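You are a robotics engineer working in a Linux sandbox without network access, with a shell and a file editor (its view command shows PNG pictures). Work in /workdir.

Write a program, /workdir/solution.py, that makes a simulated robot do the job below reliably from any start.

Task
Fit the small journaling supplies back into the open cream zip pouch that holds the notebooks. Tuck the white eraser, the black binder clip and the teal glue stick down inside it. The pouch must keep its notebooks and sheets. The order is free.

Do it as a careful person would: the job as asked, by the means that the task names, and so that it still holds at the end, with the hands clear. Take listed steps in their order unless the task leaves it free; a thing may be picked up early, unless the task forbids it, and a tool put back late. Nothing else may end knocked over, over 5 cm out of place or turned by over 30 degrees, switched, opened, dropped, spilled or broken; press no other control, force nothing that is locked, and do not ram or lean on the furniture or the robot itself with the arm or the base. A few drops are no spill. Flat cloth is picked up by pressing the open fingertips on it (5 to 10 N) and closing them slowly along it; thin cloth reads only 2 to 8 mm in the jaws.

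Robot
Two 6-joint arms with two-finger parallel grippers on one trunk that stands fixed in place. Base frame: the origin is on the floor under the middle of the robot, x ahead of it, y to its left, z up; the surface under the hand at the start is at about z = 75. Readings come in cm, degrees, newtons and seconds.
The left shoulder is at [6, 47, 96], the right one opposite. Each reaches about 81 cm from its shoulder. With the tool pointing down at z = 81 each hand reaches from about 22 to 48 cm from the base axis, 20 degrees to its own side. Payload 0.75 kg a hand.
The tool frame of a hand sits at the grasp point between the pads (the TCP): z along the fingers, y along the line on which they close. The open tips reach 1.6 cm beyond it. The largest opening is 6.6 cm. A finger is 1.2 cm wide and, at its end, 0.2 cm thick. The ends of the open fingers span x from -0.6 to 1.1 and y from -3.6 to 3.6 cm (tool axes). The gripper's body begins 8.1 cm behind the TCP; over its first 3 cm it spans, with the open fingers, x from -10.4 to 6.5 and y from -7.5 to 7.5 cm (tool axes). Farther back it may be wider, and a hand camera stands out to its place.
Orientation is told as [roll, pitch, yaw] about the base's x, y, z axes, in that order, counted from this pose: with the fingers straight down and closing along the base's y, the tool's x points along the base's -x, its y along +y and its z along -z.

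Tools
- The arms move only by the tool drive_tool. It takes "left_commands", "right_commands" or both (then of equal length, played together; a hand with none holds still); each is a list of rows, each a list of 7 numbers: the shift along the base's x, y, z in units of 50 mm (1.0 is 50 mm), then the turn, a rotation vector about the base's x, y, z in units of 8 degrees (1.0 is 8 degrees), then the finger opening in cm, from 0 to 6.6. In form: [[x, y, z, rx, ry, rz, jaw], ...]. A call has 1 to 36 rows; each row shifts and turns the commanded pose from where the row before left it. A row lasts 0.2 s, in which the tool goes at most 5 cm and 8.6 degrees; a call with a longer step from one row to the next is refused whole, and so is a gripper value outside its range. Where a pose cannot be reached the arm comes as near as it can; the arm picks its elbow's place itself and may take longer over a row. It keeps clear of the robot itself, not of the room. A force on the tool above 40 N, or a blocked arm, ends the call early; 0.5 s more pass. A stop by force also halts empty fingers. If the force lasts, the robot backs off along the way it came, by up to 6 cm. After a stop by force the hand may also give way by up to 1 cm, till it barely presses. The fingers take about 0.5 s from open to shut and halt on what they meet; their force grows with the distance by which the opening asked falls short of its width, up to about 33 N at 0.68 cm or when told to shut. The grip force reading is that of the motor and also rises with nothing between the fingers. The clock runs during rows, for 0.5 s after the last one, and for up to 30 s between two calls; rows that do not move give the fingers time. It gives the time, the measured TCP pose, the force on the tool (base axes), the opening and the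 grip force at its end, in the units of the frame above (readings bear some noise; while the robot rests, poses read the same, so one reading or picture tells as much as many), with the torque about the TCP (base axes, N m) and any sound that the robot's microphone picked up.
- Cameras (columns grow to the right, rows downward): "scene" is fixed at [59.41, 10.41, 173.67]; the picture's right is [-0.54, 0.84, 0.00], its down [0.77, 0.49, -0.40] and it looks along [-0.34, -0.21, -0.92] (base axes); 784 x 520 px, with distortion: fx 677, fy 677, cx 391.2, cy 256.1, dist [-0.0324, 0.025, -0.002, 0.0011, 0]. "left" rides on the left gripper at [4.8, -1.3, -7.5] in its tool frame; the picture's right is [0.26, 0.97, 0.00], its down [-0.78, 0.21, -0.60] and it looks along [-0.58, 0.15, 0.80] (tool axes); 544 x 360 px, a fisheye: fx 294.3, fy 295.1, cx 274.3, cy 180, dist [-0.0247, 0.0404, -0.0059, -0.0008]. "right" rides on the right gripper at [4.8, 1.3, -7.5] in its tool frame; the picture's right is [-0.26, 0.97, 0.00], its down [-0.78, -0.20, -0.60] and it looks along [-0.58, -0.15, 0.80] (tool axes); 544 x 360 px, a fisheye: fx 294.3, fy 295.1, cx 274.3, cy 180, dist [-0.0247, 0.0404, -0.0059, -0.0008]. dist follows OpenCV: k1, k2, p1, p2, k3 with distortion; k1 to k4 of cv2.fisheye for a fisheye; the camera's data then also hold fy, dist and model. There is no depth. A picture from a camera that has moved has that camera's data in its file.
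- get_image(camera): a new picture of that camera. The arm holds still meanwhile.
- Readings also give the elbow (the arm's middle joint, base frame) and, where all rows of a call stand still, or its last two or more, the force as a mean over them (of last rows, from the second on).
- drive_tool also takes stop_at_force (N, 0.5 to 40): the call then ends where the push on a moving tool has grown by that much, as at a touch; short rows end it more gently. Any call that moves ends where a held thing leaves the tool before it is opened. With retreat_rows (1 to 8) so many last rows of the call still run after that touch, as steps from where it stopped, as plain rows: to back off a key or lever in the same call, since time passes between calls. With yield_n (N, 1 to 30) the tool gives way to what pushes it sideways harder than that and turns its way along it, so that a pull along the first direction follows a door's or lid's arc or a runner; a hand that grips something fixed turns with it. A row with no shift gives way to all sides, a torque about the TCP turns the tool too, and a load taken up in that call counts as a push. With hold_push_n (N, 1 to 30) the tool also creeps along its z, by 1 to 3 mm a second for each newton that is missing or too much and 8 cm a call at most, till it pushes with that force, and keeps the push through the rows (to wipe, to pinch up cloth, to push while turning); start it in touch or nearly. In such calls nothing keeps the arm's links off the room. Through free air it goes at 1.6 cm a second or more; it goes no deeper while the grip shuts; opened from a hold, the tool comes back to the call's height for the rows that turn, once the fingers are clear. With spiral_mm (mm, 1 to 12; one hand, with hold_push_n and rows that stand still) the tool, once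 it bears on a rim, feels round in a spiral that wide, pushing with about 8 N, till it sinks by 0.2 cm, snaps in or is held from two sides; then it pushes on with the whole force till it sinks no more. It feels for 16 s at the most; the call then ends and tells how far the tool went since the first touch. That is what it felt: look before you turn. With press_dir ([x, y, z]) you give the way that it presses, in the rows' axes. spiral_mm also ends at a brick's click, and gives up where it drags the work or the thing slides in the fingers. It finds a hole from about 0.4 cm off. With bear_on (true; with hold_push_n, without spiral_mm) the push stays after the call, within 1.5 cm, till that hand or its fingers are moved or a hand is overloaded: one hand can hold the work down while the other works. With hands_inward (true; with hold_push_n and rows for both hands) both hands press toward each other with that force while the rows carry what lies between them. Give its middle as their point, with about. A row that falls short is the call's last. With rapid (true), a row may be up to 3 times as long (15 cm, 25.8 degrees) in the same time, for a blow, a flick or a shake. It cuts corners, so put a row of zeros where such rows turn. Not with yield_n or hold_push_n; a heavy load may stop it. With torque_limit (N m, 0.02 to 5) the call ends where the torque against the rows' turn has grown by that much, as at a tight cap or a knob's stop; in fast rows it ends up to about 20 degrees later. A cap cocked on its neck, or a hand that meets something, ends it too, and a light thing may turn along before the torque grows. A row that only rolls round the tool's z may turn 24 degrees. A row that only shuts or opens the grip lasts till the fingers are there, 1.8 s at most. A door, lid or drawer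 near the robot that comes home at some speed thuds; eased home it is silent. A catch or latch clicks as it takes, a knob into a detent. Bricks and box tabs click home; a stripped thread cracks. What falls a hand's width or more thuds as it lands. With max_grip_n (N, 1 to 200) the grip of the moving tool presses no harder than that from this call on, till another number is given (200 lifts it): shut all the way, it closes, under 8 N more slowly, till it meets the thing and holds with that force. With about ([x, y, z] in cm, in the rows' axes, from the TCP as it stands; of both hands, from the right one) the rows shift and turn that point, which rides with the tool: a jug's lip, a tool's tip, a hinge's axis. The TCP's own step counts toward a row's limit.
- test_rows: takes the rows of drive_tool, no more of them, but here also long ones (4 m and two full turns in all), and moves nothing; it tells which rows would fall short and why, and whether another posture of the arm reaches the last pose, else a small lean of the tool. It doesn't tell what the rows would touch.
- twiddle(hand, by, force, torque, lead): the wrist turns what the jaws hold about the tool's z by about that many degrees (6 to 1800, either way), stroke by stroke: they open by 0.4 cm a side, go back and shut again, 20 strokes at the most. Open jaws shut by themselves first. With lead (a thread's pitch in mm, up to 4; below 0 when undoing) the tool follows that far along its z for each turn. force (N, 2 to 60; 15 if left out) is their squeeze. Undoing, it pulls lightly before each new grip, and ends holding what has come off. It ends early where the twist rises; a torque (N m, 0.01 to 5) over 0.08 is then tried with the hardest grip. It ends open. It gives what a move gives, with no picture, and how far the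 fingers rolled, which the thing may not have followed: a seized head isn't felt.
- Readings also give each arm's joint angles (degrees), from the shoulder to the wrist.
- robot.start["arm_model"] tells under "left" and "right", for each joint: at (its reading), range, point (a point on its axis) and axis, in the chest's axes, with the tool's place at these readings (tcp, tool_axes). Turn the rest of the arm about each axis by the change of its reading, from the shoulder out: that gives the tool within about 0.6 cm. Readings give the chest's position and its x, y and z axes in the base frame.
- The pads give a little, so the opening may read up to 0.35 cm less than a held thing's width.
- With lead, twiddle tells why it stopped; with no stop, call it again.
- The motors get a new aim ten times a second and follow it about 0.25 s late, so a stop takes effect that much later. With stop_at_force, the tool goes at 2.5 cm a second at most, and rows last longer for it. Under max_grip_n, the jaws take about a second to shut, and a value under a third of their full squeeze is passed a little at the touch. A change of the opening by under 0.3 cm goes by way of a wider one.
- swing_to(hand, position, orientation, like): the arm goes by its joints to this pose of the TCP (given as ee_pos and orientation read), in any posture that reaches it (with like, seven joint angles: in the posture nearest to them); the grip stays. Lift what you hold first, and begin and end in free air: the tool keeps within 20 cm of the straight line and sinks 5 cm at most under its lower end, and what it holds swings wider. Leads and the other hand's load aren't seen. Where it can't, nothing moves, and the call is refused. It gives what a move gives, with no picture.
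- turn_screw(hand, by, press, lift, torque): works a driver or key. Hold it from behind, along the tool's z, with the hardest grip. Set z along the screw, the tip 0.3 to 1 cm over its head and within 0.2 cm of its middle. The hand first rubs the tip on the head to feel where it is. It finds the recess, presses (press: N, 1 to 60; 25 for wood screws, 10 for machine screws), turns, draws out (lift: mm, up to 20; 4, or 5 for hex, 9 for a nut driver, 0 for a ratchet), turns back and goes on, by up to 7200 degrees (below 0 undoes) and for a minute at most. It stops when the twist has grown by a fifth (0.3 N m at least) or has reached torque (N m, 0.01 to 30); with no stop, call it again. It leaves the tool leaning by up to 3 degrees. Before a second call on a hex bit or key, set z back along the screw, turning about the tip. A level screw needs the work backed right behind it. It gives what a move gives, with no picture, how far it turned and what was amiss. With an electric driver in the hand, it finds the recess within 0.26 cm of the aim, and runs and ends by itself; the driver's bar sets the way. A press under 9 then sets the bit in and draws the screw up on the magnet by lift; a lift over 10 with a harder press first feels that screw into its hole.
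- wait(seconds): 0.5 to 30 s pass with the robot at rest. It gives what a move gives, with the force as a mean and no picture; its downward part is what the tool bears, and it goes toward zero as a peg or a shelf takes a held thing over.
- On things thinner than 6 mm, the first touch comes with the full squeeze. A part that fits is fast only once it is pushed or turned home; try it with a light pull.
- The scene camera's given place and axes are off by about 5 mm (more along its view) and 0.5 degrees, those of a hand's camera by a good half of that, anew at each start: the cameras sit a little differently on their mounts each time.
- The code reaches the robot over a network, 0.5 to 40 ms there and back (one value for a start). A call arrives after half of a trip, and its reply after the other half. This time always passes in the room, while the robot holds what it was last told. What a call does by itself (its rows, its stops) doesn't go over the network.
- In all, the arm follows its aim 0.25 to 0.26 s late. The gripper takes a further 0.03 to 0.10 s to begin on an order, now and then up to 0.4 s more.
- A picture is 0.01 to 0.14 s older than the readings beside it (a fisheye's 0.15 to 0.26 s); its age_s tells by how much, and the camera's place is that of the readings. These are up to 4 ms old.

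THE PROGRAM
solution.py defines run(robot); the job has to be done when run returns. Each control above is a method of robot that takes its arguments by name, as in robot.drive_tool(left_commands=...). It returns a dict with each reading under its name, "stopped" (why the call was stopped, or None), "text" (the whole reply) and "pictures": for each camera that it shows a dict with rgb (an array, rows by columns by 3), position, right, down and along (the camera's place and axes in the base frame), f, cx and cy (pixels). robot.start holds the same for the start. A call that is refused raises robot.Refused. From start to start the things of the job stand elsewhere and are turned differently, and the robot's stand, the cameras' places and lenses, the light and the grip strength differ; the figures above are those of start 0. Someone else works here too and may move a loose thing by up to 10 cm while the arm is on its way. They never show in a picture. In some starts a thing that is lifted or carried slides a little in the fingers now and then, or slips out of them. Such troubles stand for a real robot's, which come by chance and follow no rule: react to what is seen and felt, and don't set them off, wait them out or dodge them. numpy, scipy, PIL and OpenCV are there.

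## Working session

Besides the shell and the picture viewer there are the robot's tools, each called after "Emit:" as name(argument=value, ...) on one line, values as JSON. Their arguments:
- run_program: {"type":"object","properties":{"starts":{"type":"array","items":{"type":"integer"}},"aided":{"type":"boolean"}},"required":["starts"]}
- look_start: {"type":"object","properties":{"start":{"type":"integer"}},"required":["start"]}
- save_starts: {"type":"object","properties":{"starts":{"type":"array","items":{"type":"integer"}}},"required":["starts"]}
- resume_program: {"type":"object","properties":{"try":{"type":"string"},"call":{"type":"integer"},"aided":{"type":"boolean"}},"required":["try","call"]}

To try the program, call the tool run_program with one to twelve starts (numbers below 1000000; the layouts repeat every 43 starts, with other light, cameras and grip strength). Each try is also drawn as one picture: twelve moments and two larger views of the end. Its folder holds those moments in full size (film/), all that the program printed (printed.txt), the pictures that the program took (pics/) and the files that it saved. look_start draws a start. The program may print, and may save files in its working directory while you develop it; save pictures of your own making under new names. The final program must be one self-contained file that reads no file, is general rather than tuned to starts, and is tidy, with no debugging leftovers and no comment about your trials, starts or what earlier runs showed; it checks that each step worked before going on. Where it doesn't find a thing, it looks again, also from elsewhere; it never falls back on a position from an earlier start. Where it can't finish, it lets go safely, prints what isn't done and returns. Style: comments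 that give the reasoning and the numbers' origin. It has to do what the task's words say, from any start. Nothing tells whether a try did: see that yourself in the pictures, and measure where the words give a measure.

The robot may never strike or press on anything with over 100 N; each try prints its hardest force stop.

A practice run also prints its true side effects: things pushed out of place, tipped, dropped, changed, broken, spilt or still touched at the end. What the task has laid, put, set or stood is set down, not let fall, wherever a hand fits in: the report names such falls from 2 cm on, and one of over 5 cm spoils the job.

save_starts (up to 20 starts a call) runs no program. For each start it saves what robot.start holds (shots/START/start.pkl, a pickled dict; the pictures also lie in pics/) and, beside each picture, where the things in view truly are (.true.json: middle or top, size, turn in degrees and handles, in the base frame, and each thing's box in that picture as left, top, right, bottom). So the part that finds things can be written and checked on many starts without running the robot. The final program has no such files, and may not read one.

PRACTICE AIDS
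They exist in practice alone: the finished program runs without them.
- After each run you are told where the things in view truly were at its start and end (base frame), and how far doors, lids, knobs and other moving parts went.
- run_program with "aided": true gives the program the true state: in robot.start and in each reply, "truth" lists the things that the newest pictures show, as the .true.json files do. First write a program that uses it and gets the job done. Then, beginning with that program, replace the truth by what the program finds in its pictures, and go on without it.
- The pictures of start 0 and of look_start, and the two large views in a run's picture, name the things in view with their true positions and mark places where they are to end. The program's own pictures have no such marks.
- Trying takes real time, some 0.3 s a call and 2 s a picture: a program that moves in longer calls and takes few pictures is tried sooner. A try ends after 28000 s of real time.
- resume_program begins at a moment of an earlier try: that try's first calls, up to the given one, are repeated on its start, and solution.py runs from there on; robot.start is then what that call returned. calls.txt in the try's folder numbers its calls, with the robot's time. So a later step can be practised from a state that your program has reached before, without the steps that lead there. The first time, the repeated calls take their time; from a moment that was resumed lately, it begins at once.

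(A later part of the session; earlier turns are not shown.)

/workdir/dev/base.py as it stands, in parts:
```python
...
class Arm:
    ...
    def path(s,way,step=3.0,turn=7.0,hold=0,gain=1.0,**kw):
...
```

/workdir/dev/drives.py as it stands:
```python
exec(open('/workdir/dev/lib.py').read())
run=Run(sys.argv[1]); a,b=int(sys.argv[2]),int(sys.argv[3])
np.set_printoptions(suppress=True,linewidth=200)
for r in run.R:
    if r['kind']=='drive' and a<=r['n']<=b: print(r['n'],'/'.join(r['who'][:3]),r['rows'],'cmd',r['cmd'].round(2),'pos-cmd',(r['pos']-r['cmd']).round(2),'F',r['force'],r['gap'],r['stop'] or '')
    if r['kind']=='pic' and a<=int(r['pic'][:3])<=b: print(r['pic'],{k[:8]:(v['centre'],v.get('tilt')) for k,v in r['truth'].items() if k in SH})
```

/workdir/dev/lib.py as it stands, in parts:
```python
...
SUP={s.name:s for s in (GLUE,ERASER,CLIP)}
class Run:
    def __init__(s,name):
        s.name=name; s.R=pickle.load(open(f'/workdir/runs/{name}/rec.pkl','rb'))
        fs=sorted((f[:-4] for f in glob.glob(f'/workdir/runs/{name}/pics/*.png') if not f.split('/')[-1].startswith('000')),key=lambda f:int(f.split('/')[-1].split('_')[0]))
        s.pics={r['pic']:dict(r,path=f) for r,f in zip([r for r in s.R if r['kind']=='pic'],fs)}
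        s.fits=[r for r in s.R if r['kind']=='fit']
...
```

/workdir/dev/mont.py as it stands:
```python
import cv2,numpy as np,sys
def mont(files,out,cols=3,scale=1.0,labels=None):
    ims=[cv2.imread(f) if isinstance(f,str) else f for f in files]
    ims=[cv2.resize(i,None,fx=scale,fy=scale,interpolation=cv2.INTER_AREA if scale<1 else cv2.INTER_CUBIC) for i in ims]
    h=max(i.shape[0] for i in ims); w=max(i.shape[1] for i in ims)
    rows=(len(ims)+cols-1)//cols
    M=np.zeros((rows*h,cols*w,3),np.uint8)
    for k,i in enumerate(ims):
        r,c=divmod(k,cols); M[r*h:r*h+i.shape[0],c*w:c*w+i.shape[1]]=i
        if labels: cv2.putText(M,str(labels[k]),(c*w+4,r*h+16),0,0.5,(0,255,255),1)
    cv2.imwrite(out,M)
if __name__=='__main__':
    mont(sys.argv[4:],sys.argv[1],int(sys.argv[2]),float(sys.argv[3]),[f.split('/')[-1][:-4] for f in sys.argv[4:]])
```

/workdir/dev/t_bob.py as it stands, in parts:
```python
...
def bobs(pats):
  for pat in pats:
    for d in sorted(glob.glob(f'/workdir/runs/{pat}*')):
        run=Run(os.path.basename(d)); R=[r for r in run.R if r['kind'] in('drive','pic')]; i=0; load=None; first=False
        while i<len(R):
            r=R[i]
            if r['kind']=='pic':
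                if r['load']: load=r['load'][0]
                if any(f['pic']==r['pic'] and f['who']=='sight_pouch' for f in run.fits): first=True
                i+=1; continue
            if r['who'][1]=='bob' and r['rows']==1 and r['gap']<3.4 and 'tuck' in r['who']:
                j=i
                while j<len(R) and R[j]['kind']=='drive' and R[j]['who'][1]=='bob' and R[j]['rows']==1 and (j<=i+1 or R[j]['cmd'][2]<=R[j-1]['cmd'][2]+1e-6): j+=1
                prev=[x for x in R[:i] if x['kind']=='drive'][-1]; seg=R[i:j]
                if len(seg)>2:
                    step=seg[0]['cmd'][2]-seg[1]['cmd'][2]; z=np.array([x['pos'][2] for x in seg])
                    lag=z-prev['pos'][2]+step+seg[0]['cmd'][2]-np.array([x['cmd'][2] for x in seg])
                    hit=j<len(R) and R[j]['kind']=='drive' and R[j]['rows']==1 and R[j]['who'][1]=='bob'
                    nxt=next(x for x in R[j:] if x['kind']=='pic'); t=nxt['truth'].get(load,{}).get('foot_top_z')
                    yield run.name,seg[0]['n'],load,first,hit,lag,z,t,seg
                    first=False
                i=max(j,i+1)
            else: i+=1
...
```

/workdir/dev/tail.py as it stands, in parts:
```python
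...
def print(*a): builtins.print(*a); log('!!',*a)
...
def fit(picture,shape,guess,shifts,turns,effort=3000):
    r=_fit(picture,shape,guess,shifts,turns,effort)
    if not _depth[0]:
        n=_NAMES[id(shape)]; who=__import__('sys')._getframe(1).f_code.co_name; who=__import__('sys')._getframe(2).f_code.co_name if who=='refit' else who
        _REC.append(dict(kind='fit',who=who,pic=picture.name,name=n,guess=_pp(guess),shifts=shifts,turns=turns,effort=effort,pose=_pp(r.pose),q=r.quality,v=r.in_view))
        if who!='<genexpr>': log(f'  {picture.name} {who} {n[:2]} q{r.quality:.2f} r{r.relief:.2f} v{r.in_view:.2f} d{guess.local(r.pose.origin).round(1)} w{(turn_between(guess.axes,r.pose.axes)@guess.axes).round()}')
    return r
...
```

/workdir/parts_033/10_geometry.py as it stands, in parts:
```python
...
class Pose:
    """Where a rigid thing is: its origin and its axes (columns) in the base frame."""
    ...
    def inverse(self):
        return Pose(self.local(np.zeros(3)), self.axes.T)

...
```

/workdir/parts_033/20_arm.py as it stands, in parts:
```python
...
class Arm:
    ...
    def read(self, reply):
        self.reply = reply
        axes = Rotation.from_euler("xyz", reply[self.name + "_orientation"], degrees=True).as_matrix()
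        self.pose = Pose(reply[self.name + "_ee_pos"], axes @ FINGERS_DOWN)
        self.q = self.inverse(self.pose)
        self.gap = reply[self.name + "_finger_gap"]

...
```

View /workdir/view/m.png

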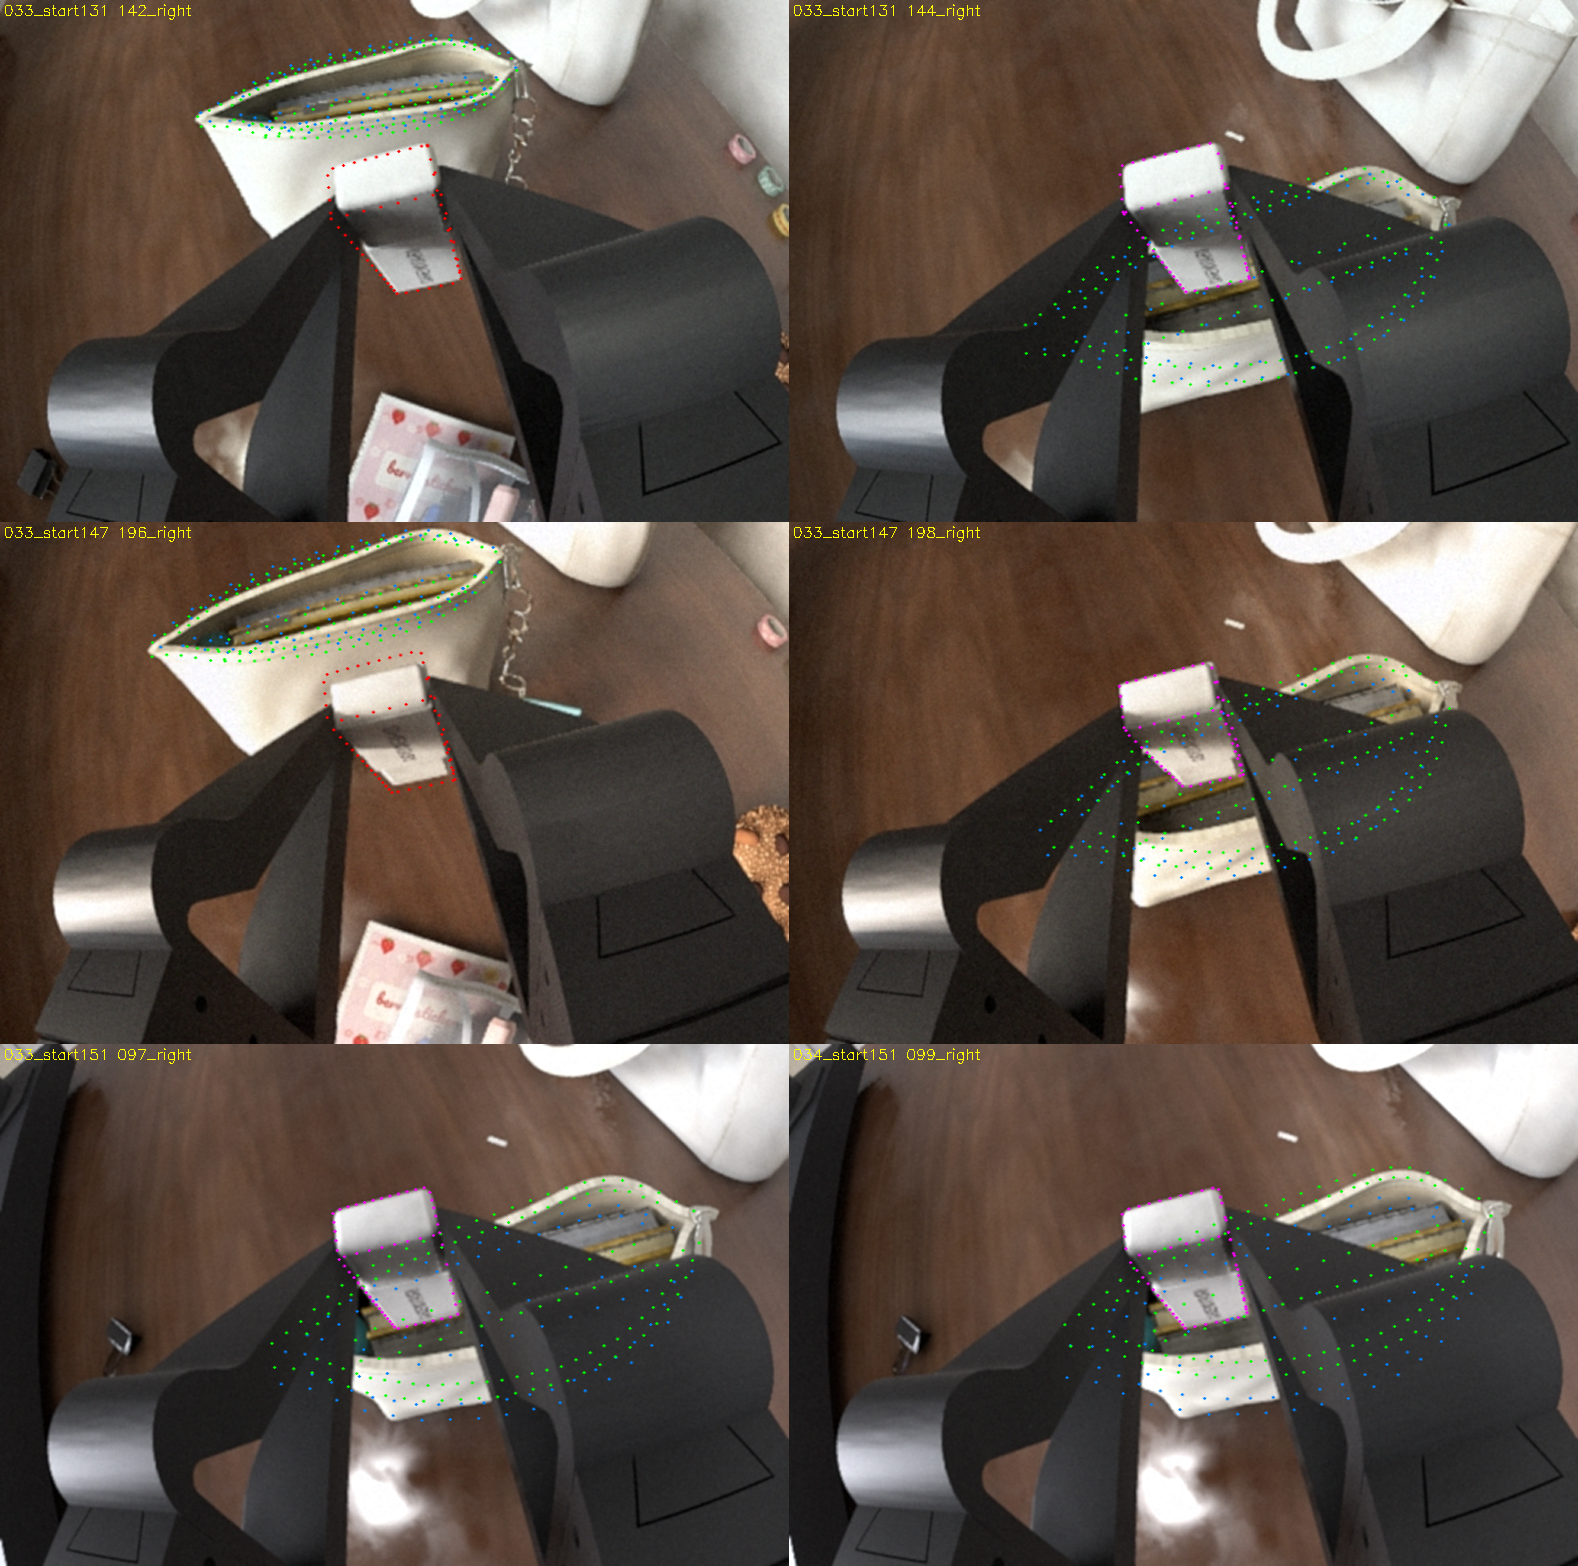

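```bash
cd /workdir && cat parts/15_vision.py parts/17_things.py
```

```text
# ---------------------------------------------------------------- seeing

# What sets a surface off from its surroundings, as weights on the logarithms of red, green and
# blue. Only differences across an edge are used, so exposure and colour cast drop out. The wooden
# table is richer in red than in blue by a logarithm of about 0.4, in light and in shade alike;
# white, black and steel are not. Glossy black mirrors the wood, so its darkness has to count too.
GREY, BLACK, PALE = np.array([[-4, 0, 4], [-4.5, -0.5, 3.5], [-1.5, 0, 3.5]])
TEAL, YELLOW, WHITE, PLAIN = np.array([[-2, 2, 0], [1.5, 1.5, -3], [0.5, 0, 2.5], [0, 0, 0]])


class Picture:
    """A picture with its camera's model. A hand's own fingers and load are blanked out."""

    def __init__(self, shot, blanks=()):
        u, _, v = np.linalg.svd(np.transpose([shot["right"], shot["down"], shot["along"]]))
        self.camera = Pose(shot["position"], u @ v)
        self.focal, self.centre = np.array([shot["f"], shot["fy"]]), np.array([shot["cx"], shot["cy"]])
        self.lens, self.fisheye = np.array(shot["dist"], float), shot["model"] == "fisheye"
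        self.rgb = np.asarray(shot["rgb"], np.float32)
        self.free = np.ones(self.rgb.shape[:2], np.float32)
        for corners in blanks:
            hull = cv2.convexHull(np.int32(self.pixels(corners)))
            cv2.fillConvexPoly(self.free, hull, 0)
            cv2.polylines(self.free, [hull], True, 0, 16)    # the camera's mount is some 3 mm off
        self.layers = {}

    def unmasked(self):
        whole = copy(self)
        whole.free, whole.layers = np.ones_like(self.free), {}
        return whole

    def pixels(self, points):
        x, y, z = np.moveaxis(self.camera.local(points), -1, 0)
        k = self.lens
        if self.fisheye:
            radius = np.hypot(x, y) + 1e-9
            angle = np.minimum(np.arctan2(radius, z), 1.5)
            scale = angle * np.polyval([*k[::-1], 1], angle ** 2) / radius
            return np.stack([x * scale, y * scale], -1) * self.focal + self.centre
        x, y = x / z, y / z
        r2 = x * x + y * y
        scale = np.polyval([k[4], k[1], k[0], 1], r2) + 2 * (k[2] * y + k[3] * x)
        return np.stack([x * scale + k[3] * r2, y * scale + k[2] * r2], -1) * self.focal + self.centre

    def pixels_per_cm(self, point):
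        return self.focal[0] / np.linalg.norm(point - self.camera.origin)

    def layer(self, blur):
        """At this blur: the log colours, and each edge's sharpness with its doubled direction."""
        if blur not in self.layers:
            smooth = cv2.GaussianBlur(self.rgb, (0, 0), blur)
            down, right = np.gradient(smooth, axis=(0, 1))
            energy = (right ** 2 + down ** 2).sum(2) + 1e-6
            # Measured against the steepest slope nearby, an edge peaks at 1 whatever its contrast.
            # The floor, a slope of 1 to 4 grey levels across the blur, keeps grain and wood figure out.
            floor = 3 * ((0.7 + smooth.mean(2) / 85) / blur) ** 2
            window = cv2.getStructuringElement(cv2.MORPH_ELLIPSE, (2 * round(2 * blur + 1) + 1,) * 2)
            scale = self.free / (cv2.dilate(energy, window) + floor)
            edges = np.dstack([(right ** 2 - down ** 2).sum(2) * scale, 2 * (right * down).sum(2) * scale, self.free])
            self.layers[blur] = np.log(smooth + 12), edges
        return self.layers[blur]

    def probe(self, outline, origins, axes, blur, reach=0.15):
        """Per pose and outline point: how sharp an edge runs along it and how well the tone steps
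        across it (both -1 to 1), the colour reach cm inside, whether it is in view, and its length."""
        colours, edges = self.layer(blur)
        points, steps, tones = outline
        at, ahead = (self.pixels(origins[:, None] + p @ axes.transpose(0, 2, 1)) for p in (points, points + steps))
        length = np.linalg.norm(ahead - at, axis=-1) + 1e-9
        inward = (ahead - at)[..., ::-1] * [1, -1] / length[..., None]
        edge = sample(edges, at)
        sharp = edge[..., 0] * (inward[..., 0] ** 2 - inward[..., 1] ** 2) + edge[..., 1] * 2 * inward.prod(-1)
        inward *= max(1.5 * blur + 0.5, reach * self.pixels_per_cm(origins[0]))
        inside, outside = sample(colours, at + inward), sample(colours, at - inward)
        return sharp, np.tanh(((inside - outside) * tones).sum(-1)), inside, edge[..., 2], length

    def support(self, outline, origins, axes, blur):
        """Per pose and outline point: its support (-1 to 1), whether it is in view, and its length."""
        sharp, contrast, _, in_view, length = self.probe(outline, origins, axes, blur)
        return np.where(outline[2].any(1), 0.65 * sharp + 0.35 * contrast * in_view, sharp), in_view, length


def sample(image, pixels):
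    return cv2.remap(image, np.float32(pixels), None, cv2.INTER_LINEAR)


class Solid:
    """A convex part of a thing, of one tone."""

    def __init__(self, corners, tone):
        hull = ConvexHull(corners)
        self.planes, self.tone = hull.equations, tone
        # Each edge once per face it bounds, running anticlockwise as seen from outside that face.
        ends, faces = [], []
        for face, (triangle, neighbours) in enumerate(zip(hull.points[hull.simplices], hull.neighbors)):
            sense = int(np.sign(np.cross(triangle[1] - triangle[0], triangle[2] - triangle[0]) @ self.planes[face, :3]))
            ends += [[triangle[(k + sense) % 3], triangle[(k - sense) % 3]] for k in range(3)]
            faces += [[face, neighbour] for neighbour in neighbours]
        self.ends, self.faces = np.array(ends), np.array(faces)
        normals = self.planes[self.faces, :3]
        self.creases = ((normals[:, 0] * normals[:, 1]).sum(1) < 0.65) & (self.faces[:, 0] < self.faces[:, 1])

    def contour(self, eye):
        front = (self.planes @ [*eye, 1] > 0)[self.faces]
        return ([(start, end, self.tone, 1) for start, end in self.ends[front[:, 0] & ~front[:, 1]]]
                + [(start, end, PLAIN, 0.7) for start, end in self.ends[front.all(1) & self.creases]])

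    def hides(self, points, eye):
        normals = self.planes[:, :3].T
        rate = (eye - points) @ normals + 1e-9
        crossing = -(points @ normals + self.planes[:, 3] + 0.04) / rate
        return np.where(rate < 0, crossing, 0).max(1) < np.where(rate > 0, crossing, 1).min(1)


def polyline(points, tone, weight=1):
    """Fixed lines of a shape; seen from above, the toned surface lies to their left."""
    points = np.array(points, float)
    return [(start, end, tone, weight) for start, end in zip(points, points[1:])]


class Shape:
    """What a thing looks like: the contours of its solids, and fixed lines.

    bends are the ways in which a soft thing yields: functions that tell how far each point moves."""

    def __init__(self, solids=(), lines=(), bends=()):
        self.solids, self.lines, self.bends = solids, list(lines), bends

    def bent(self, outline, amounts):
        points, steps, tones = outline
        return points + sum(amount[:, None, None] * bend(points) for amount, bend in zip(amounts.T, self.bends)), steps, tones

    def outline(self, eye, count):
        """Points spread evenly over the lines as seen from eye, with their directions and tones."""
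        lines = self.lines + [line for solid in self.solids for line in solid.contour(eye)]
        starts, ends, tones, weights = map(np.array, zip(*lines))
        lengths = weights * np.linalg.norm(np.cross(ends - starts, eye - starts), axis=1) / ((eye - starts) ** 2).sum(1)
        totals = np.cumsum([0, *lengths])
        place = np.interp((np.arange(count) + 0.5) / count * totals[-1], totals, np.arange(len(totals)))
        line = place.astype(int)
        steps = (ends - starts)[line]
        points = starts[line] + steps * (place - line)[:, None]
        shown = ~np.any([np.zeros(count, bool), *(solid.hides(points, eye) for solid in self.solids)], 0)
        return points[shown], 0.02 * (steps / lengths[line, None] * weights[line, None] * totals[-1] / count)[shown], tones[line][shown]


class Sighting:
    """A shape at a pose in a picture.

    quality is the mean support for its outline. Clutter often matches two or three sides of a
    thing, so relief tells how the weakest quarter of its first solid's outline stands out."""

    def __init__(self, picture, shape, pose, amounts):
        outline = shape.bent(shape.outline(pose.local(picture.camera.origin), 160), amounts[None])
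        view = outline, pose.origin[None], pose.axes[None], max(0.8, round(0.04 * picture.pixels_per_cm(pose.origin)))
        support, in_view, length = picture.support(*view)
        self.pose, self.in_view, self.length = pose, in_view.mean(), length.sum()
        self.quality, self.relief = support.mean() / max(self.in_view, 0.3), 0
        if shape.solids:
            tone = shape.solids[0].tone
            own = (outline[2] == tone).all(1) & (in_view > 0.5)
            contrast, colours = (values[own] for values in picture.probe(*view, 0.35)[1:3])
            # Teal stands out from wood as grey does. On its own scale it reads 0.65 or more, grey 0.2 at most.
            right_colour = (colours @ TEAL > 0.5) == np.array_equal(tone, TEAL)
            self.relief = np.sort([0, *contrast * right_colour])[:own.sum() // 4 + 1].mean()


def fit(picture, shape, guess, shifts, turns, effort=3000):
    """The pose near guess whose outline the picture supports best.

    shifts and turns are rows of vectors (cm, degrees): the ways in which the guess may be wrong,
    each as long as its standard deviation. A swarm of poses is drawn from them and then bred,
    on a less and less blurred picture."""
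    ways = block_diag(shifts, turns, np.eye(len(shape.bends)))
    random = np.random.default_rng(0)
    swarm = random.normal(size=(effort, len(ways))) * random.uniform(0.3, 1.3, (effort, 1))
    scale = picture.pixels_per_cm(guess.origin)
    # A step of 1 cm, of 20 degrees or of 2 bends moves an outline by about 1 cm.
    stride = np.minimum(1 / np.linalg.norm(ways / np.repeat([1, 20, 2], [3, 3, len(shape.bends)]), axis=1), 2)
    best = guess
    for width in np.geomspace(0.3, 0.02, 14):
        blur = max(0.8, round(width * scale * 0.6))
        change = swarm @ ways
        origins = guess.origin + change[:, :3]
        axes = Rotation.from_rotvec(change[:, 3:6], degrees=True).as_matrix() @ guess.axes
        outline = shape.outline(best.local(picture.camera.origin), 48 if width > 0.2 else 110)
        support, in_view, length = picture.support(shape.bent(outline, change[:, 6:]), origins, axes, blur)
        # Summed by length, so that matching all of a thing beats matching one face of it.
        merit = ((support - 0.15 * in_view) * length).sum(1) / np.median(length.sum(1))
        order = np.argsort(0.006 * (swarm ** 2).sum(1) - merit)[:24]
        best = Pose(origins[order[0]], axes[order[0]])
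        parent, one, other = swarm[order[random.integers(24, size=(3, effort // 10))]]
        swarm = np.vstack([swarm[order], parent + 0.6 * (one - other) + random.normal(size=parent.shape) * width * stride * 0.7])
    return Sighting(picture, shape, best, change[order[0], 6:])


def proposals(picture, shape, rest, count):
    """The likeliest poses on the whole table for a thing that rests like the pose rest.

    The picture is redrawn as seen from above, and the thing's outline slid over it at each heading."""
    cell, span = 0.3, 40
    points, steps, tones = shape.outline(rest.local(rest.origin + 300 * UP), 150)
    points, steps = rest.place(points)[tones.any(1)], steps[tones.any(1)] @ rest.axes.T
    tones = tones[tones.any(1)]
    middle = at_height(points.mean(0), 0)
    rest, points = rest.shifted(-middle), points - middle
    ground = np.stack(np.meshgrid(np.arange(18, 85, cell), np.arange(-58, 68, cell), [np.median(points[:, 2])]), -1)[:, :, 0]
    pixels = picture.pixels(ground)
    colours = cv2.GaussianBlur(sample(picture.layer(0.8)[0], pixels), (0, 0), 0.8)
    in_view = cv2.erode(sample(picture.free, pixels), np.ones((5, 5)))
    slopes = {}
    for tone in np.unique(tones, axis=0):
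        slope = np.float32(np.gradient(colours @ tone, axis=(1, 0)))
        slopes[tuple(tone)] = slope * in_view / np.sqrt((slope ** 2).sum(0) + 0.3 ** 2)
    headings, scores = np.arange(0, 360, 10), []
    for heading in headings:
        cells = np.round((points @ turn(UP * heading).T)[:, 1::-1] / cell).astype(int) + span
        inward = steps @ turn(UP * (heading + 90)).T / np.linalg.norm(steps, axis=1, keepdims=True)
        score = 0
        for tone, slope in slopes.items():
            for axis in (0, 1):
                kernel = np.zeros((2 * span + 1,) * 2, np.float32)
                np.add.at(kernel, tuple(cells.T), inward[:, axis] * (tones == tone).all(1))
                score = score + cv2.filter2D(slope[axis], -1, kernel, borderType=cv2.BORDER_CONSTANT)
        scores.append(score)
    best = np.max(scores, 0)
    peaks = np.argwhere(best == cv2.dilate(best, np.ones((17, 17))))
    peaks = sorted(map(tuple, peaks), key=lambda peak: -best[peak])[:count]
    # Which end is which often shows only in details that this coarse match leaves out.
    return [[Pose.upright(at_height(ground[peak], 0), headings[np.argmax([score[peak] for score in scores])] + flip) @ rest
             for flip in (0, 180)] for peak in peaks]


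def refit(picture, shape, guess, across, depth, tilt, spin, effort=3000):
    """A fit whose doubts lie across and along the line of sight, in tilt, and about the vertical."""
    ray = guess.origin - picture.camera.origin
    sight = np.linalg.svd([ray])[2]
    return fit(picture, shape, guess, sight * [[depth], [across], [across]], np.diag([tilt, tilt, spin]), effort)


def search(picture, shape, rest, count, effort=700):
    """Sightings all over the table, the best first. A hand's camera may point 2 to 6 degrees off."""
    depth, tilt = (1.0, 2.0) if picture.fisheye else (0.1, 0.1)
    found = [max((refit(picture, shape, guess, 0.5, depth, tilt, 8, effort) for guess in guesses), key=lambda seen: seen.quality)
             for guesses in proposals(picture, shape, rest, count)]
    return sorted(found, key=lambda seen: -seen.quality)


# ---------------------------------------------------------------- the things

def barrel(*rings):
    return [(x, radius * np.cos(angle), radius * np.sin(angle)) for x, radius in rings for angle in np.arange(20) * np.pi / 10]


# A supply's frame sits in the middle of its bounding box. x runs along it, from the end that the
# jaws take to the foot that goes into the pouch first; y runs across the jaws.
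# Between the black fingers, a white thing stands out by its brightness more than by its colour,
# and the cap's lit dome stands out from its shaded side.
DOME = (-4.85, 0.5), (-4.7, 1.0), (-4.35, 1.24)
GLUE_SHAPE = Shape([Solid(barrel(*DOME, (-1.3, 1.24)), TEAL), Solid(barrel((-1.3, 1.17), (4.85, 1.17)), GREY)])
HELD_GLUE_SHAPE = Shape([Solid(barrel(*DOME), TEAL), Solid(barrel((-4.35, 1.15), (-1.3, 1.24)), TEAL),
                         Solid(barrel((-1.3, 1.17), (4.85, 1.17)), WHITE)])
ERASER_SHAPE, HELD_ERASER_SHAPE = (Shape([Solid(grid_points([-3.1, 3.1], [-1.08, 1.08], [-0.6, 0.57]), tone)])
                                   for tone in (GREY, (GREY + 2 * PALE) / 3))
CLIP_PROFILE = [(-2.65, 0.81), (-1.15, 0.81), (-0.65, 0), (-1.15, -0.81), (-2.65, -0.81)]
CLIP_WIRE = np.array([(-0.65, 1.1, 0), (-0.15, 0.55, 0), (2.1, 0.6, -0.1), (2.58, 0.28, -0.15)])
CLIP_SHAPE = Shape([Solid([(x, y, z) for x, z in CLIP_PROFILE for y in (-1.6, 1.6)], BLACK)],
                   polyline([*CLIP_WIRE, *(CLIP_WIRE * [1, -1, 1])[::-1]], PLAIN, 0.6))
CLIP_REVERSED = Pose.upright([-3.3, 0, 0], 180)    # with the body in the same place


class Supply:
    """size: along x, y, z. rests: the ways it can stand or lie, the usual one first.
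    quality: the least that its outline gets in a clear view."""

    def __init__(self, name, shape, size, rests, quality, held_shape=None):
        self.name, self.shape, self.size, self.quality = name, shape, np.array(size), quality
        self.held_shape = held_shape or shape
        self.rests = [Pose(UP * (TABLE + self.extent(turn(spin), UP) / 2), turn(spin)) for spin in rests]
        self.corners = grid_points(*np.outer(self.size, [-0.5, 0.5]))

    def extent(self, axes, direction):
        return np.abs(direction @ axes) @ self.size

    def certain(self, seen):
        return seen.in_view > 0.85 and seen.quality > self.quality and seen.relief > 0.3

    def likely(self, seen):
        return seen.quality > 0.75 * self.quality and seen.relief > 0.12


GLUE = Supply("glue stick", GLUE_SHAPE, (9.7, 2.45, 2.45), [LEFT * 90, UP * 0], 0.4, HELD_GLUE_SHAPE)
ERASER = Supply("eraser", ERASER_SHAPE, (6.2, 2.2, 1.2), [UP * 0, AHEAD * 90, LEFT * 90], 0.48, HELD_ERASER_SHAPE)
CLIP = Supply("binder clip", CLIP_SHAPE, (5.3, 3.2, 1.65), [UP * 0], 0.28)

# The pouch's frame sits in the middle of its mouth; x runs toward the zip's slider. The rim is
# a pale band 0.55 cm wide round the lens-shaped mouth; the yellow notebook marks the middle.
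RIM, BOOKS = 87.5, 85.85    # heights of the rim and of the tallest notebook
RIM_X = [-10.6, -9, -7, -5, -2.5, 0, 2.5, 4.5, 6, 7.3, 8.7]
RIM_LEFT = np.transpose([RIM_X, [0.46, 0.99, 1.97, 2.54, 2.83, 2.97, 3.19, 3.26, 2.86, 1.84, 0.42], np.zeros(11)])
RIM_RIGHT = np.transpose([RIM_X, [0.3, -0.27, -1.73, -2.66, -3.31, -3.6, -3.38, -2.78, -1.94, -0.91, 0.12], np.zeros(11)])


def band(line):
    """Both borders of the rim along one side, the inner one without the ends where the sides meet."""
    across = np.cross(np.gradient(line, axis=0), UP)
    across *= 0.28 / np.linalg.norm(across, axis=1, keepdims=True)
    return polyline(line + across, PALE, 0.8) + polyline((line - across)[-2:0:-1], PALE)


def bulge(middle, side, shift):
    """The canvas gives way round this x, on one side (1 left, -1 right) or on both (0)."""
    def bend(points):
        x, y, z = points.T
        return np.outer(np.exp(-((x - middle) / 4.5) ** 2) * (z > -1) * (side * (y - 0.3) >= 0), shift)
    return bend


POUCH_SHAPE = Shape(
    lines=band(RIM_RIGHT) + band(RIM_LEFT[::-1]) + polyline(
        [(x, y, BOOKS - RIM) for x, y in ((7, 0.72), (-7.2, 0.72), (-7.2, -0.55), (7, -0.55))], YELLOW, 0.7),
    bends=[bulge(-3.5, 1, 0.5 * LEFT), bulge(-3.5, -1, 0.6 * LEFT), bulge(2.5, 1, 0.3 * LEFT), bulge(2.5, -1, 0.4 * LEFT),
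           bulge(-11, 0, 0.4 * AHEAD), bulge(-11, 0, 0.3 * LEFT)])
POUCH_REST = Pose.upright(UP * RIM, 0)


def pouch_blocks(pouch):
    """The body, and the narrow beak by which the rim overhangs it at the end without the slider."""
    return [Block(pouch, [-9, -3.7, TABLE - RIM], [11.5, 3.7, 0.2]), Block(pouch, [-11.4, -1.6, -8], [-9, 1.6, 0.2])]
```

```bash
cd /workdir && python dev/drives.py 033_start151 96 158 | cut -c1-120 | awk '{print}' | grep -v "^[0-9]*_" | sed -E 's/follow\///; s/ +/ /g' > /tmp/a; python dev/drives.py 034_start151 98 162 | grep -v "^[0-9]*_" | cut -c1-120 | sed -E 's/follow\///; s/ +/ /g' > /tmp/b; cat > /tmp/pp.py <<'EOF'
exec(open('/workdir/dev/lib.py').read())
for name,a,b in (('033_start151',96,158),('034_start151',98,162)):
    run=Run(name); print(name); last=None; out=[]
    D=[r for r in run.R if r['kind']=='drive' and a<=r['n']<=b]
    for r,n in zip(D,D[1:]+[None]):
        if r['rows']>1 or n is None or n['who'][1]!=r['who'][1] or n['rows']>1: print(' ',r['n'],r['who'][1],r['rows'],r['pos'],(r['pos']-r['cmd']).round(2),r['gap'])
EOF
python /tmp/pp.py
```

```text
033_start151
  96 line 13 [51.79 -6.67 93.86] [-0.05  0.06  0.89] 2.08
  98 line 4 [52.61 -6.98 93.39] [-0.41  0.05  0.16] 2.08
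  99 line 4 [53.56 -7.   93.72] [-0.44 -0.01  0.17] 2.08
  100 line 4 [54.5  -6.93 93.6 ] [-0.44  0.14  0.13] 2.08
  101 line 4 [55.42 -7.23 93.57] [-0.43  0.13  0.12] 2.08
  102 line 4 [56.29 -7.28 93.52] [-0.44  0.2   0.12] 2.08
  103 line 4 [57.2  -7.53 93.45] [-0.45  0.16  0.12] 2.08
  104 line 4 [58.08 -7.67 93.35] [-0.48  0.11  0.09] 2.08
  128 bob 1 [57.97 -7.97 90.15] [-0.22 -0.01  0.11] 2.08
  129 bob 4 [57.95 -7.97 90.48] [-0.32 -0.04 -2.53] 2.08
  130 line 3 [57.73 -8.59 90.42] [-0.47  0.17 -2.18] 2.08
  131 line 4 [58.04 -9.52 90.45] [-0.34  0.18 -1.97] 2.08
  132 line 4 [ 57.63 -10.25  90.19] [-0.42  0.2  -1.91] 2.08
  142 bob 1 [ 57.53 -10.38  88.75] [-0.28  0.17  0.66] 2.08
  151 line 1 [ 58.02 -10.37  86.22] [-0.23  0.19  1.27] 2.08
  154 set_jaws 1 [ 58.05 -10.51  85.69] [-0.2   0.05  0.74] 1.85
  155 line 9 [ 57.36 -12.83  91.93] [-0.49  0.03 -2.51] 1.86
  156 line 2 [ 57.39 -12.84  93.88] [-0.42  0.04 -2.5 ] 6.57
  157 swing 27 [  3.11 -28.08 108.9 ] [-0.    0.41  0.97] 6.57
034_start151
  98 line 12 [51.88 -6.76 93.53] [ 0.17 -0.09  2.34] 2.08
  100 line 4 [52.82 -6.89 93.14] [-0.15 -0.01  1.7 ] 2.08
  101 line 4 [53.88 -6.85 93.26] [-0.13  0.01  1.59] 2.08
  102 line 4 [54.77 -6.85 93.26] [-0.2   0.08  1.54] 2.08
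  103 line 4 [55.88 -7.09 93.26] [-0.16 -0.04  1.57] 2.08
  104 line 4 [56.8  -7.02 93.16] [-0.18 -0.03  1.57] 2.08
  105 line 4 [57.79 -7.02 93.11] [-0.2   0.02  1.58] 2.08
  106 line 4 [58.78 -7.06 93.01] [-0.21  0.09  1.56] 2.08
  127 bob 1 [58.82 -7.45 90.58] [ 0.13 -0.15  1.53] 2.08
  129 bob 4 [58.69 -7.59 90.76] [-0.07 -0.32 -1.31] 2.08
  131 line 4 [58.56 -8.09 91.02] [-0.18  0.03 -0.78] 2.08
  132 line 5 [58.61 -9.16 90.82] [ 0.03  0.07 -0.58] 2.08
  133 line 4 [ 58.47 -10.07  90.64] [-0.03  0.05 -0.52] 2.08
  144 bob 1 [ 58.22 -10.18  89.18] [-0.06  0.03  2.08] 2.08
  154 line 1 [ 58.76 -10.17  86.47] [ 0.04 -0.01  2.39] 2.08
  158 set_jaws 1 [ 58.7  -10.25  86.24] [-0.02 -0.09  2.16] 2.09
  159 line 9 [ 58.09 -12.5   92.56] [-0.25  0.03 -1.06] 2.09
  161 line 2 [ 58.08 -12.53  93.84] [-0.24  0.01 -0.96] 6.6
  162 swing 27 [  3.31 -28.11 108.72] [0.35 0.4  2.35] 6.6
```

```bash
cd /workdir && sed -i "s/ and 'tuck' in r\['who'\]:/ and ('tuck' in r['who'] or 'g' in r['who']):/" dev/t_bob.py && cat > dev/t_bob2.py <<'EOF'
__name__='x'
exec(open('/workdir/dev/t_bob.py').read())
for name,n,load,first,hit,lag,z,t,seg in bobs(sys.argv[1:]):
    if first and len(z)>6: print(f"{name[1:3]}_{name[9:]:4} {load[:2]} {'H' if hit else 'F'} {t[0] if t else '':4}",' '.join(f'{x*100:.0f}' for x in -np.diff(z)),'| lag',f'{lag[:-4].max():.2f}')
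EOF
python dev/t_bob2.py 027 028 029 03 | cut -c1-170
```

```text
27_34   gl H 85.8 9 14 26 -2 -2 2 | lag 0.40
27_34   er H 85.9 1 -1 24 49 1 12 9 63 1 2 15 5 2 -0 | lag 0.41
27_34   bi H 85.7 -0 44 -0 20 13 -1 21 5 21 13 54 2 1 5 1 | lag 0.58
27_37   er H 85.8 10 30 4 -2 16 15 28 53 -12 13 1 54 8 10 -2 -0 | lag 0.63
27_37   bi H 85.7 -4 44 9 15 23 2 11 13 15 32 22 1 -0 2 | lag 0.52
27_39   er H 85.9 -1 22 4 19 39 18 4 12 13 24 35 1 40 -1 2 3 | lag 0.52
27_39   bi H 85.2 -1 42 -0 -1 46 21 4 9 9 24 26 12 37 2 46 -0 22 1 -0 -0 | lag 0.50
27_40   gl F 84.6 29 3 26 23 13 34 10 -0 5 | lag 0.35
27_40   er H 85.9 12 18 25 -4 42 13 56 -1 3 24 25 2 10 36 -0 1 -1 | lag 0.47
27_40   bi H 85.5 7 11 20 64 -0 38 30 -5 -0 4 18 22 17 -0 -0 | lag 0.49
27_44   gl F 84.8 36 10 30 15 9 16 32 11 2 | lag 0.24
27_44   bi H 85.5 -0 3 45 38 11 23 -8 39 -4 2 19 1 | lag 0.57
27_48   gl F 84.9 11 10 39 9 11 27 23 20 7 1 | lag 0.35
27_48   er H 85.9 12 4 26 11 45 10 12 8 12 13 -0 2 | lag 0.38
27_48   bi H 86.4 -0 14 20 7 4 2 -0 | lag 0.13
27_69   gl F 84.2 22 21 13 14 33 17 8 36 1 | lag -0.02
27_69   er H 85.9 39 -0 2 5 28 33 1 46 5 24 16 9 24 4 -0 | lag 0.52
27_69   bi H 85.8 29 -3 29 4 35 29 2 18 39 2 18 24 13 1 -1 1 | lag 0.38
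27_71   er H 85.9 38 -1 10 3 25 36 48 -0 2 19 26 10 -0 1 -2 | lag 0.42
27_71   bi H 85.7 19 21 1 9 34 1 48 1 4 18 47 1 -0 1 -0 | lag 0.40
28_100  er H      1 5 49 6 15 17 6 64 19 -2 31 -0 11 3 -0 -0 | lag 0.39
28_100  bi H      10 16 7 42 -0 2 8 19 54 9 9 15 9 20 26 2 -1 | lag 0.53
28_103  gl F      4 17 10 19 51 -3 10 39 -7 | lag 0.45
28_103  er H      -1 19 35 8 25 38 10 4 6 18 9 20 2 | lag 0.52
28_103  bi H      3 -1 13 56 -0 36 2 44 10 23 -1 21 2 4 1 | lag 0.47
28_109  gl H      2 1 17 -1 3 -1 | lag 0.28
28_109  er H      -3 16 5 27 63 -0 -2 27 4 26 2 2 -1 | lag 0.39
28_109  bi H      1 14 27 37 36 23 8 6 7 4 52 10 13 3 50 -0 5 15 1 -0 | lag 0.29
28_115  gl F      23 1 15 30 19 5 25 19 22 2 | lag 0.34
28_115  gl F      4 18 22 50 -2 17 16 7 4 | lag 0.31
28_115  er H      -4 1 11 4 24 60 -1 2 -1 | lag 0.73
28_121  gl F      18 12 19 15 34 6 27 8 24 9 | lag 0.01
28_121  er H      6 15 20 13 15 23 10 18 33 14 19 6 28 4 25 13 5 2 -1 | lag 0.45
28_121  bi H      11 5 21 32 21 1 17 17 31 5 8 22 22 23 16 7 -0 2 | lag 0.40
28_127  gl F      33 10 24 23 12 19 3 38 1 | lag -0.13
28_127  er H      16 33 7 7 22 6 17 33 16 10 22 16 33 7 15 16 2 1 3 -0 | lag 0.20
28_127  bi H      12 14 13 19 38 6 5 31 7 26 24 22 9 18 10 14 9 4 1 1 | lag 0.23
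28_128  er H      35 -7 29 -0 38 24 -0 31 8 1 -0 2 | lag 0.31
28_128  bi H      13 11 1 12 25 28 25 41 4 34 5 1 12 20 3 68 4 12 8 9 1 | lag 0.65
28_87   gl F      24 9 50 3 12 34 14 16 2 | lag 0.29
28_87   er H      5 25 15 40 -1 -2 19 17 33 8 27 -0 -1 | lag 0.49
28_87   bi H      -4 -6 20 30 11 25 16 53 5 8 21 10 34 6 34 -0 1 -1 | lag 0.49
28_88   gl F      16 18 12 22 20 44 16 20 4 | lag 0.19
28_88   bi H      31 3 18 37 1 20 1 9 21 15 21 15 15 2 -1 | lag 0.50
28_90   gl F      2 16 31 1 15 25 24 8 3 | lag 0.29
28_90   er H      5 25 17 38 -0 45 8 10 27 2 2 11 26 -0 2 | lag 0.50
28_90   bi H      15 8 14 25 4 45 1 2 27 19 9 32 10 10 12 34 5 -0 1 | lag 0.57
28_94   gl H      3 28 25 19 2 -2 -2 2 | lag 0.31
28_94   er H      16 -3 28 -5 29 37 3 -3 -1 | lag 0.46
28_94   bi H      -4 29 27 24 35 13 6 8 16 26 7 49 1 -0 -3 | lag 0.44
28_98   gl F      3 6 10 22 15 20 26 16 5 | lag 0.53
28_98   er H      17 -0 34 5 21 24 22 6 14 52 -0 -0 -2 | lag 0.52
28_98   bi H      25 22 -9 41 10 9 8 46 2 7 20 10 24 18 -1 1 | lag 0.51
29_127  gl H 86.4 5 32 13 13 -0 2 1 -0 3 -0 | lag 0.16
30_87   bi H 85.0 8 18 48 -1 10 -4 51 -0 26 25 9 16 28 4 31 10 10 -0 2 -0 | lag 0.51
31_87   bi H 85.0 11 14 53 -2 19 13 6 19 17 31 23 47 -5 13 9 21 2 1 1 -0 | lag 0.45
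32_87   bi H 85.0 36 -4 14 -0 25 12 50 7 8 -0 28 24 5 11 82 -5 1 11 -0 -0 -0 | lag 0.70
33_129  gl H      19 11 19 42 9 10 17 10 1 -1 1 1 | lag 0.28
33_129  er H      15 11 5 15 38 36 22 13 1 1 -0 2 -0 1 | lag 0.36
33_129  bi H      27 9 5 17 26 9 13 41 20 10 25 16 18 17 19 1 2 1 -0 1 | lag 0.41
33_131  gl H      -2 22 15 8 16 55 14 -0 -0 -2 1 1 | lag 0.45
33_131  er H      8 12 10 12 12 13 46 1 19 44 -7 28 15 16 12 15 50 6 1 -1 -2 2 | lag 0.58
33_131  bi F      12 7 24 -1 -0 16 23 49 2 12 23 57 -1 -4 16 32 7 10 48 5 12 38 24 42 -1 13 2 | lag 0.62
33_132  gl H      17 27 23 45 18 15 -0 18 14 7 -0 -0 -0 1 | lag 0.17
33_132  er H      6 33 26 2 1 17 2 25 34 7 21 32 -0 -0 1 -0 1 | lag 0.53
33_132  bi H      21 19 -2 9 14 30 5 49 10 8 10 8 29 26 32 17 27 -4 3 12 -0 -1 -0 | lag 0.58
33_136  gl H      -1 56 35 2 11 51 -2 6 12 -0 1 2 1 -2 | lag 0.53
33_136  bi H      9 9 21 15 38 -0 -0 1 1 1 | lag 0.45
33_136  er H      -5 13 7 7 9 14 55 15 44 11 12 26 3 33 -0 2 -5 -0 | lag 0.74
33_138  gl H      4 -0 15 2 9 10 53 2 -2 1 1 1 | lag 0.58
33_138  er H      12 17 29 12 12 36 19 3 -1 -0 2 -1 -0 | lag 0.52
33_138  bi H      2 50 -3 40 19 1 39 -2 2 2 3 -0 2 | lag 0.41
33_140  gl H      40 25 -1 -3 53 -0 5 40 -1 1 1 -1 -0 | lag 0.40
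33_140  er F      13 7 56 -2 -2 11 18 35 5 26 21 25 21 22 12 9 53 1 -0 53 1 23 5 12 10 13 4 | lag 0.57
33_140  er H      47 14 -0 8 27 35 11 21 5 48 10 2 18 23 1 -0 -0 20 3 59 1 1 -0 3 | lag 0.90
33_140  er F      -4 5 35 -0 3 14 23 23 31 9 8 34 9 23 21 8 10 32 22 24 9 12 28 6 24 4 | lag 0.61
33_140  er F      18 12 9 64 -0 3 8 38 17 25 1 43 -0 12 36 7 13 1 1 9 64 2 35 4 19 46 | lag 0.92
33_140  bi H      5 41 12 5 1 10 16 43 46 -6 8 5 -0 -1 -1 -0 | lag 0.47
33_142  gl H      4 7 40 2 43 31 -3 12 -0 1 -1 1 2 | lag 0.49
33_142  er H      5 29 3 20 11 13 2 35 29 28 -0 2 14 57 22 -1 2 -0 2 -1 | lag 0.66
33_142  bi H      10 -0 30 6 10 1 2 1 -1 | lag 0.47
33_147  gl H      9 6 -1 6 -1 41 6 -0 1 2 2 2 | lag 0.46
33_147  er H      1 1 13 18 5 39 21 12 37 7 21 34 -0 8 31 -0 2 3 -2 | lag 0.58
33_147  bi H      16 20 23 16 12 8 22 13 10 9 56 33 9 14 7 15 20 14 1 3 -1 -0 | lag 0.54
33_148  gl H      21 31 -6 9 36 4 -1 1 -0 -1 -0 | lag 0.33
33_148  er H      25 -2 25 2 22 3 16 45 32 25 18 -3 4 1 1 -0 1 | lag 0.53
33_151  gl H      24 22 16 49 3 16 3 1 -0 1 -3 | lag 0.04
33_151  er H      3 36 21 -2 3 26 5 58 13 10 -1 22 24 14 21 9 7 33 -0 -0 1 2 | lag 0.60
33_151  bi H      11 28 12 4 29 1 10 20 35 19 3 5 65 14 2 3 24 18 13 3 1 -0 -1 | lag 0.52
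33_158  gl H      2 -1 28 61 -0 19 5 1 2 -2 5 -2 -0 | lag 0.28
33_158  er H      31 1 37 23 -1 2 -2 4 -0 -1 | lag 0.37
33_158  bi H      24 -0 33 12 11 -2 22 57 8 10 -1 23 29 -2 4 -1 1 | lag 0.46
33_160  gl H      10 -0 39 6 12 29 9 1 2 -0 -0 1 | lag 0.54
33_160  er H      39 1 1 6 16 16 54 2 6 5 -0 1 -0 | lag 0.57
33_160  bi H      32 1 10 22 14 39 -0 1 1 2 -0 -0 | lag 0.54
34_151  er H 85.9 18 32 4 11 58 1 1 22 7 8 24 33 18 2 1 1 -0 -0 | lag 0.51
34_151  bi H 85.0 1 2 9 68 3 8 9 9 29 40 -1 16 49 3 12 18 -4 21 -1 2 | lag 0.72
```

```bash
cd /workdir && cat > dev/hovset.py <<'EOF'
exec(open('/workdir/dev/lib.py').read())
import os
S=[]
for d in sorted(glob.glob('/workdir/runs/0[23]*')):
    name=os.path.basename(d)
    if name<'024' or not os.path.exists(d+'/rec.pkl'): continue
    run=Run(name); ks=list(run.pics); Y=None
    for k in ks:
        r=run.pics[k]
        if 'yellow notebook' in r['truth']: Y=r['truth']['yellow notebook']
        fs=[f for f in run.fits if f['pic']==k]
        if not(any(f['who']=='<genexpr>' for f in fs) and any('pouch' in f['name'] for f in fs)) or not r['load']: continue
        pf=[f for f in fs if 'pouch' in f['name']][-1]; sup=SUP[r['load'][0]]; T=Pose(*r['tool'])
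        L0=Pose(*r['load'][1]); L=[f for f in fs if f['who']=='<genexpr>']
        nxt=run.pics[ks[ks.index(k)+1]] if ks.index(k)+1<len(ks) else None
        L1=Pose(*nxt['load'][1]) if nxt and nxt['load'] and r['truth'] else T.inverse()@Pose(*max(L,key=lambda f:f['q'])['pose'])
        S.append(dict(run=name,k=k,path=r['path'],tool=r['tool'],gap=r['gap'],name=sup.name,L0=(L0.origin,L0.axes),L1=(L1.origin,L1.axes),guess=pf['guess'],pose=pf['pose'],q=pf['q'],t=r['truth'].get(sup.name),Y=Y,pouch=r['pouch']))
pickle.dump(S,open('/workdir/dev/hovset.pkl','wb')); print(len(S),sum(bool(s['t']) for s in S))
for n in SUP: print(next(s['t'] for s in S if s['t'] and s['name']==n))
print(next(s['Y'] for s in S if s['Y']))
EOF
python dev/hovset.py
```

```text
301 222
{'name': 'glue stick', 'centre': [51.7, 0.8, 93.3], 'size': [2.5, 2.4, 9.7], 'yaw': -124.0, 'tilt': 6, 'foot_top_z': [88.3, 98.3]}
{'name': 'eraser', 'centre': [51.3, 1.9, 91.9], 'size': [6.2, 2.2, 1.2], 'yaw': -93.0, 'tilt': 96, 'foot_top_z': [88.7, 95.1]}
{'name': 'binder clip', 'centre': [52.3, 0.5, 92.7], 'size': [3.2, 5.3, 1.7], 'yaw': 175.0, 'tilt': 81, 'foot_top_z': [89.8, 95.6]}
{'name': 'yellow notebook', 'centre': [57.7, -0.6, 80.8], 'size': [11.4, 15.6, 1.0], 'yaw': 82.0, 'tilt': 90, 'foot_top_z': [75.1, 86.5]}
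```

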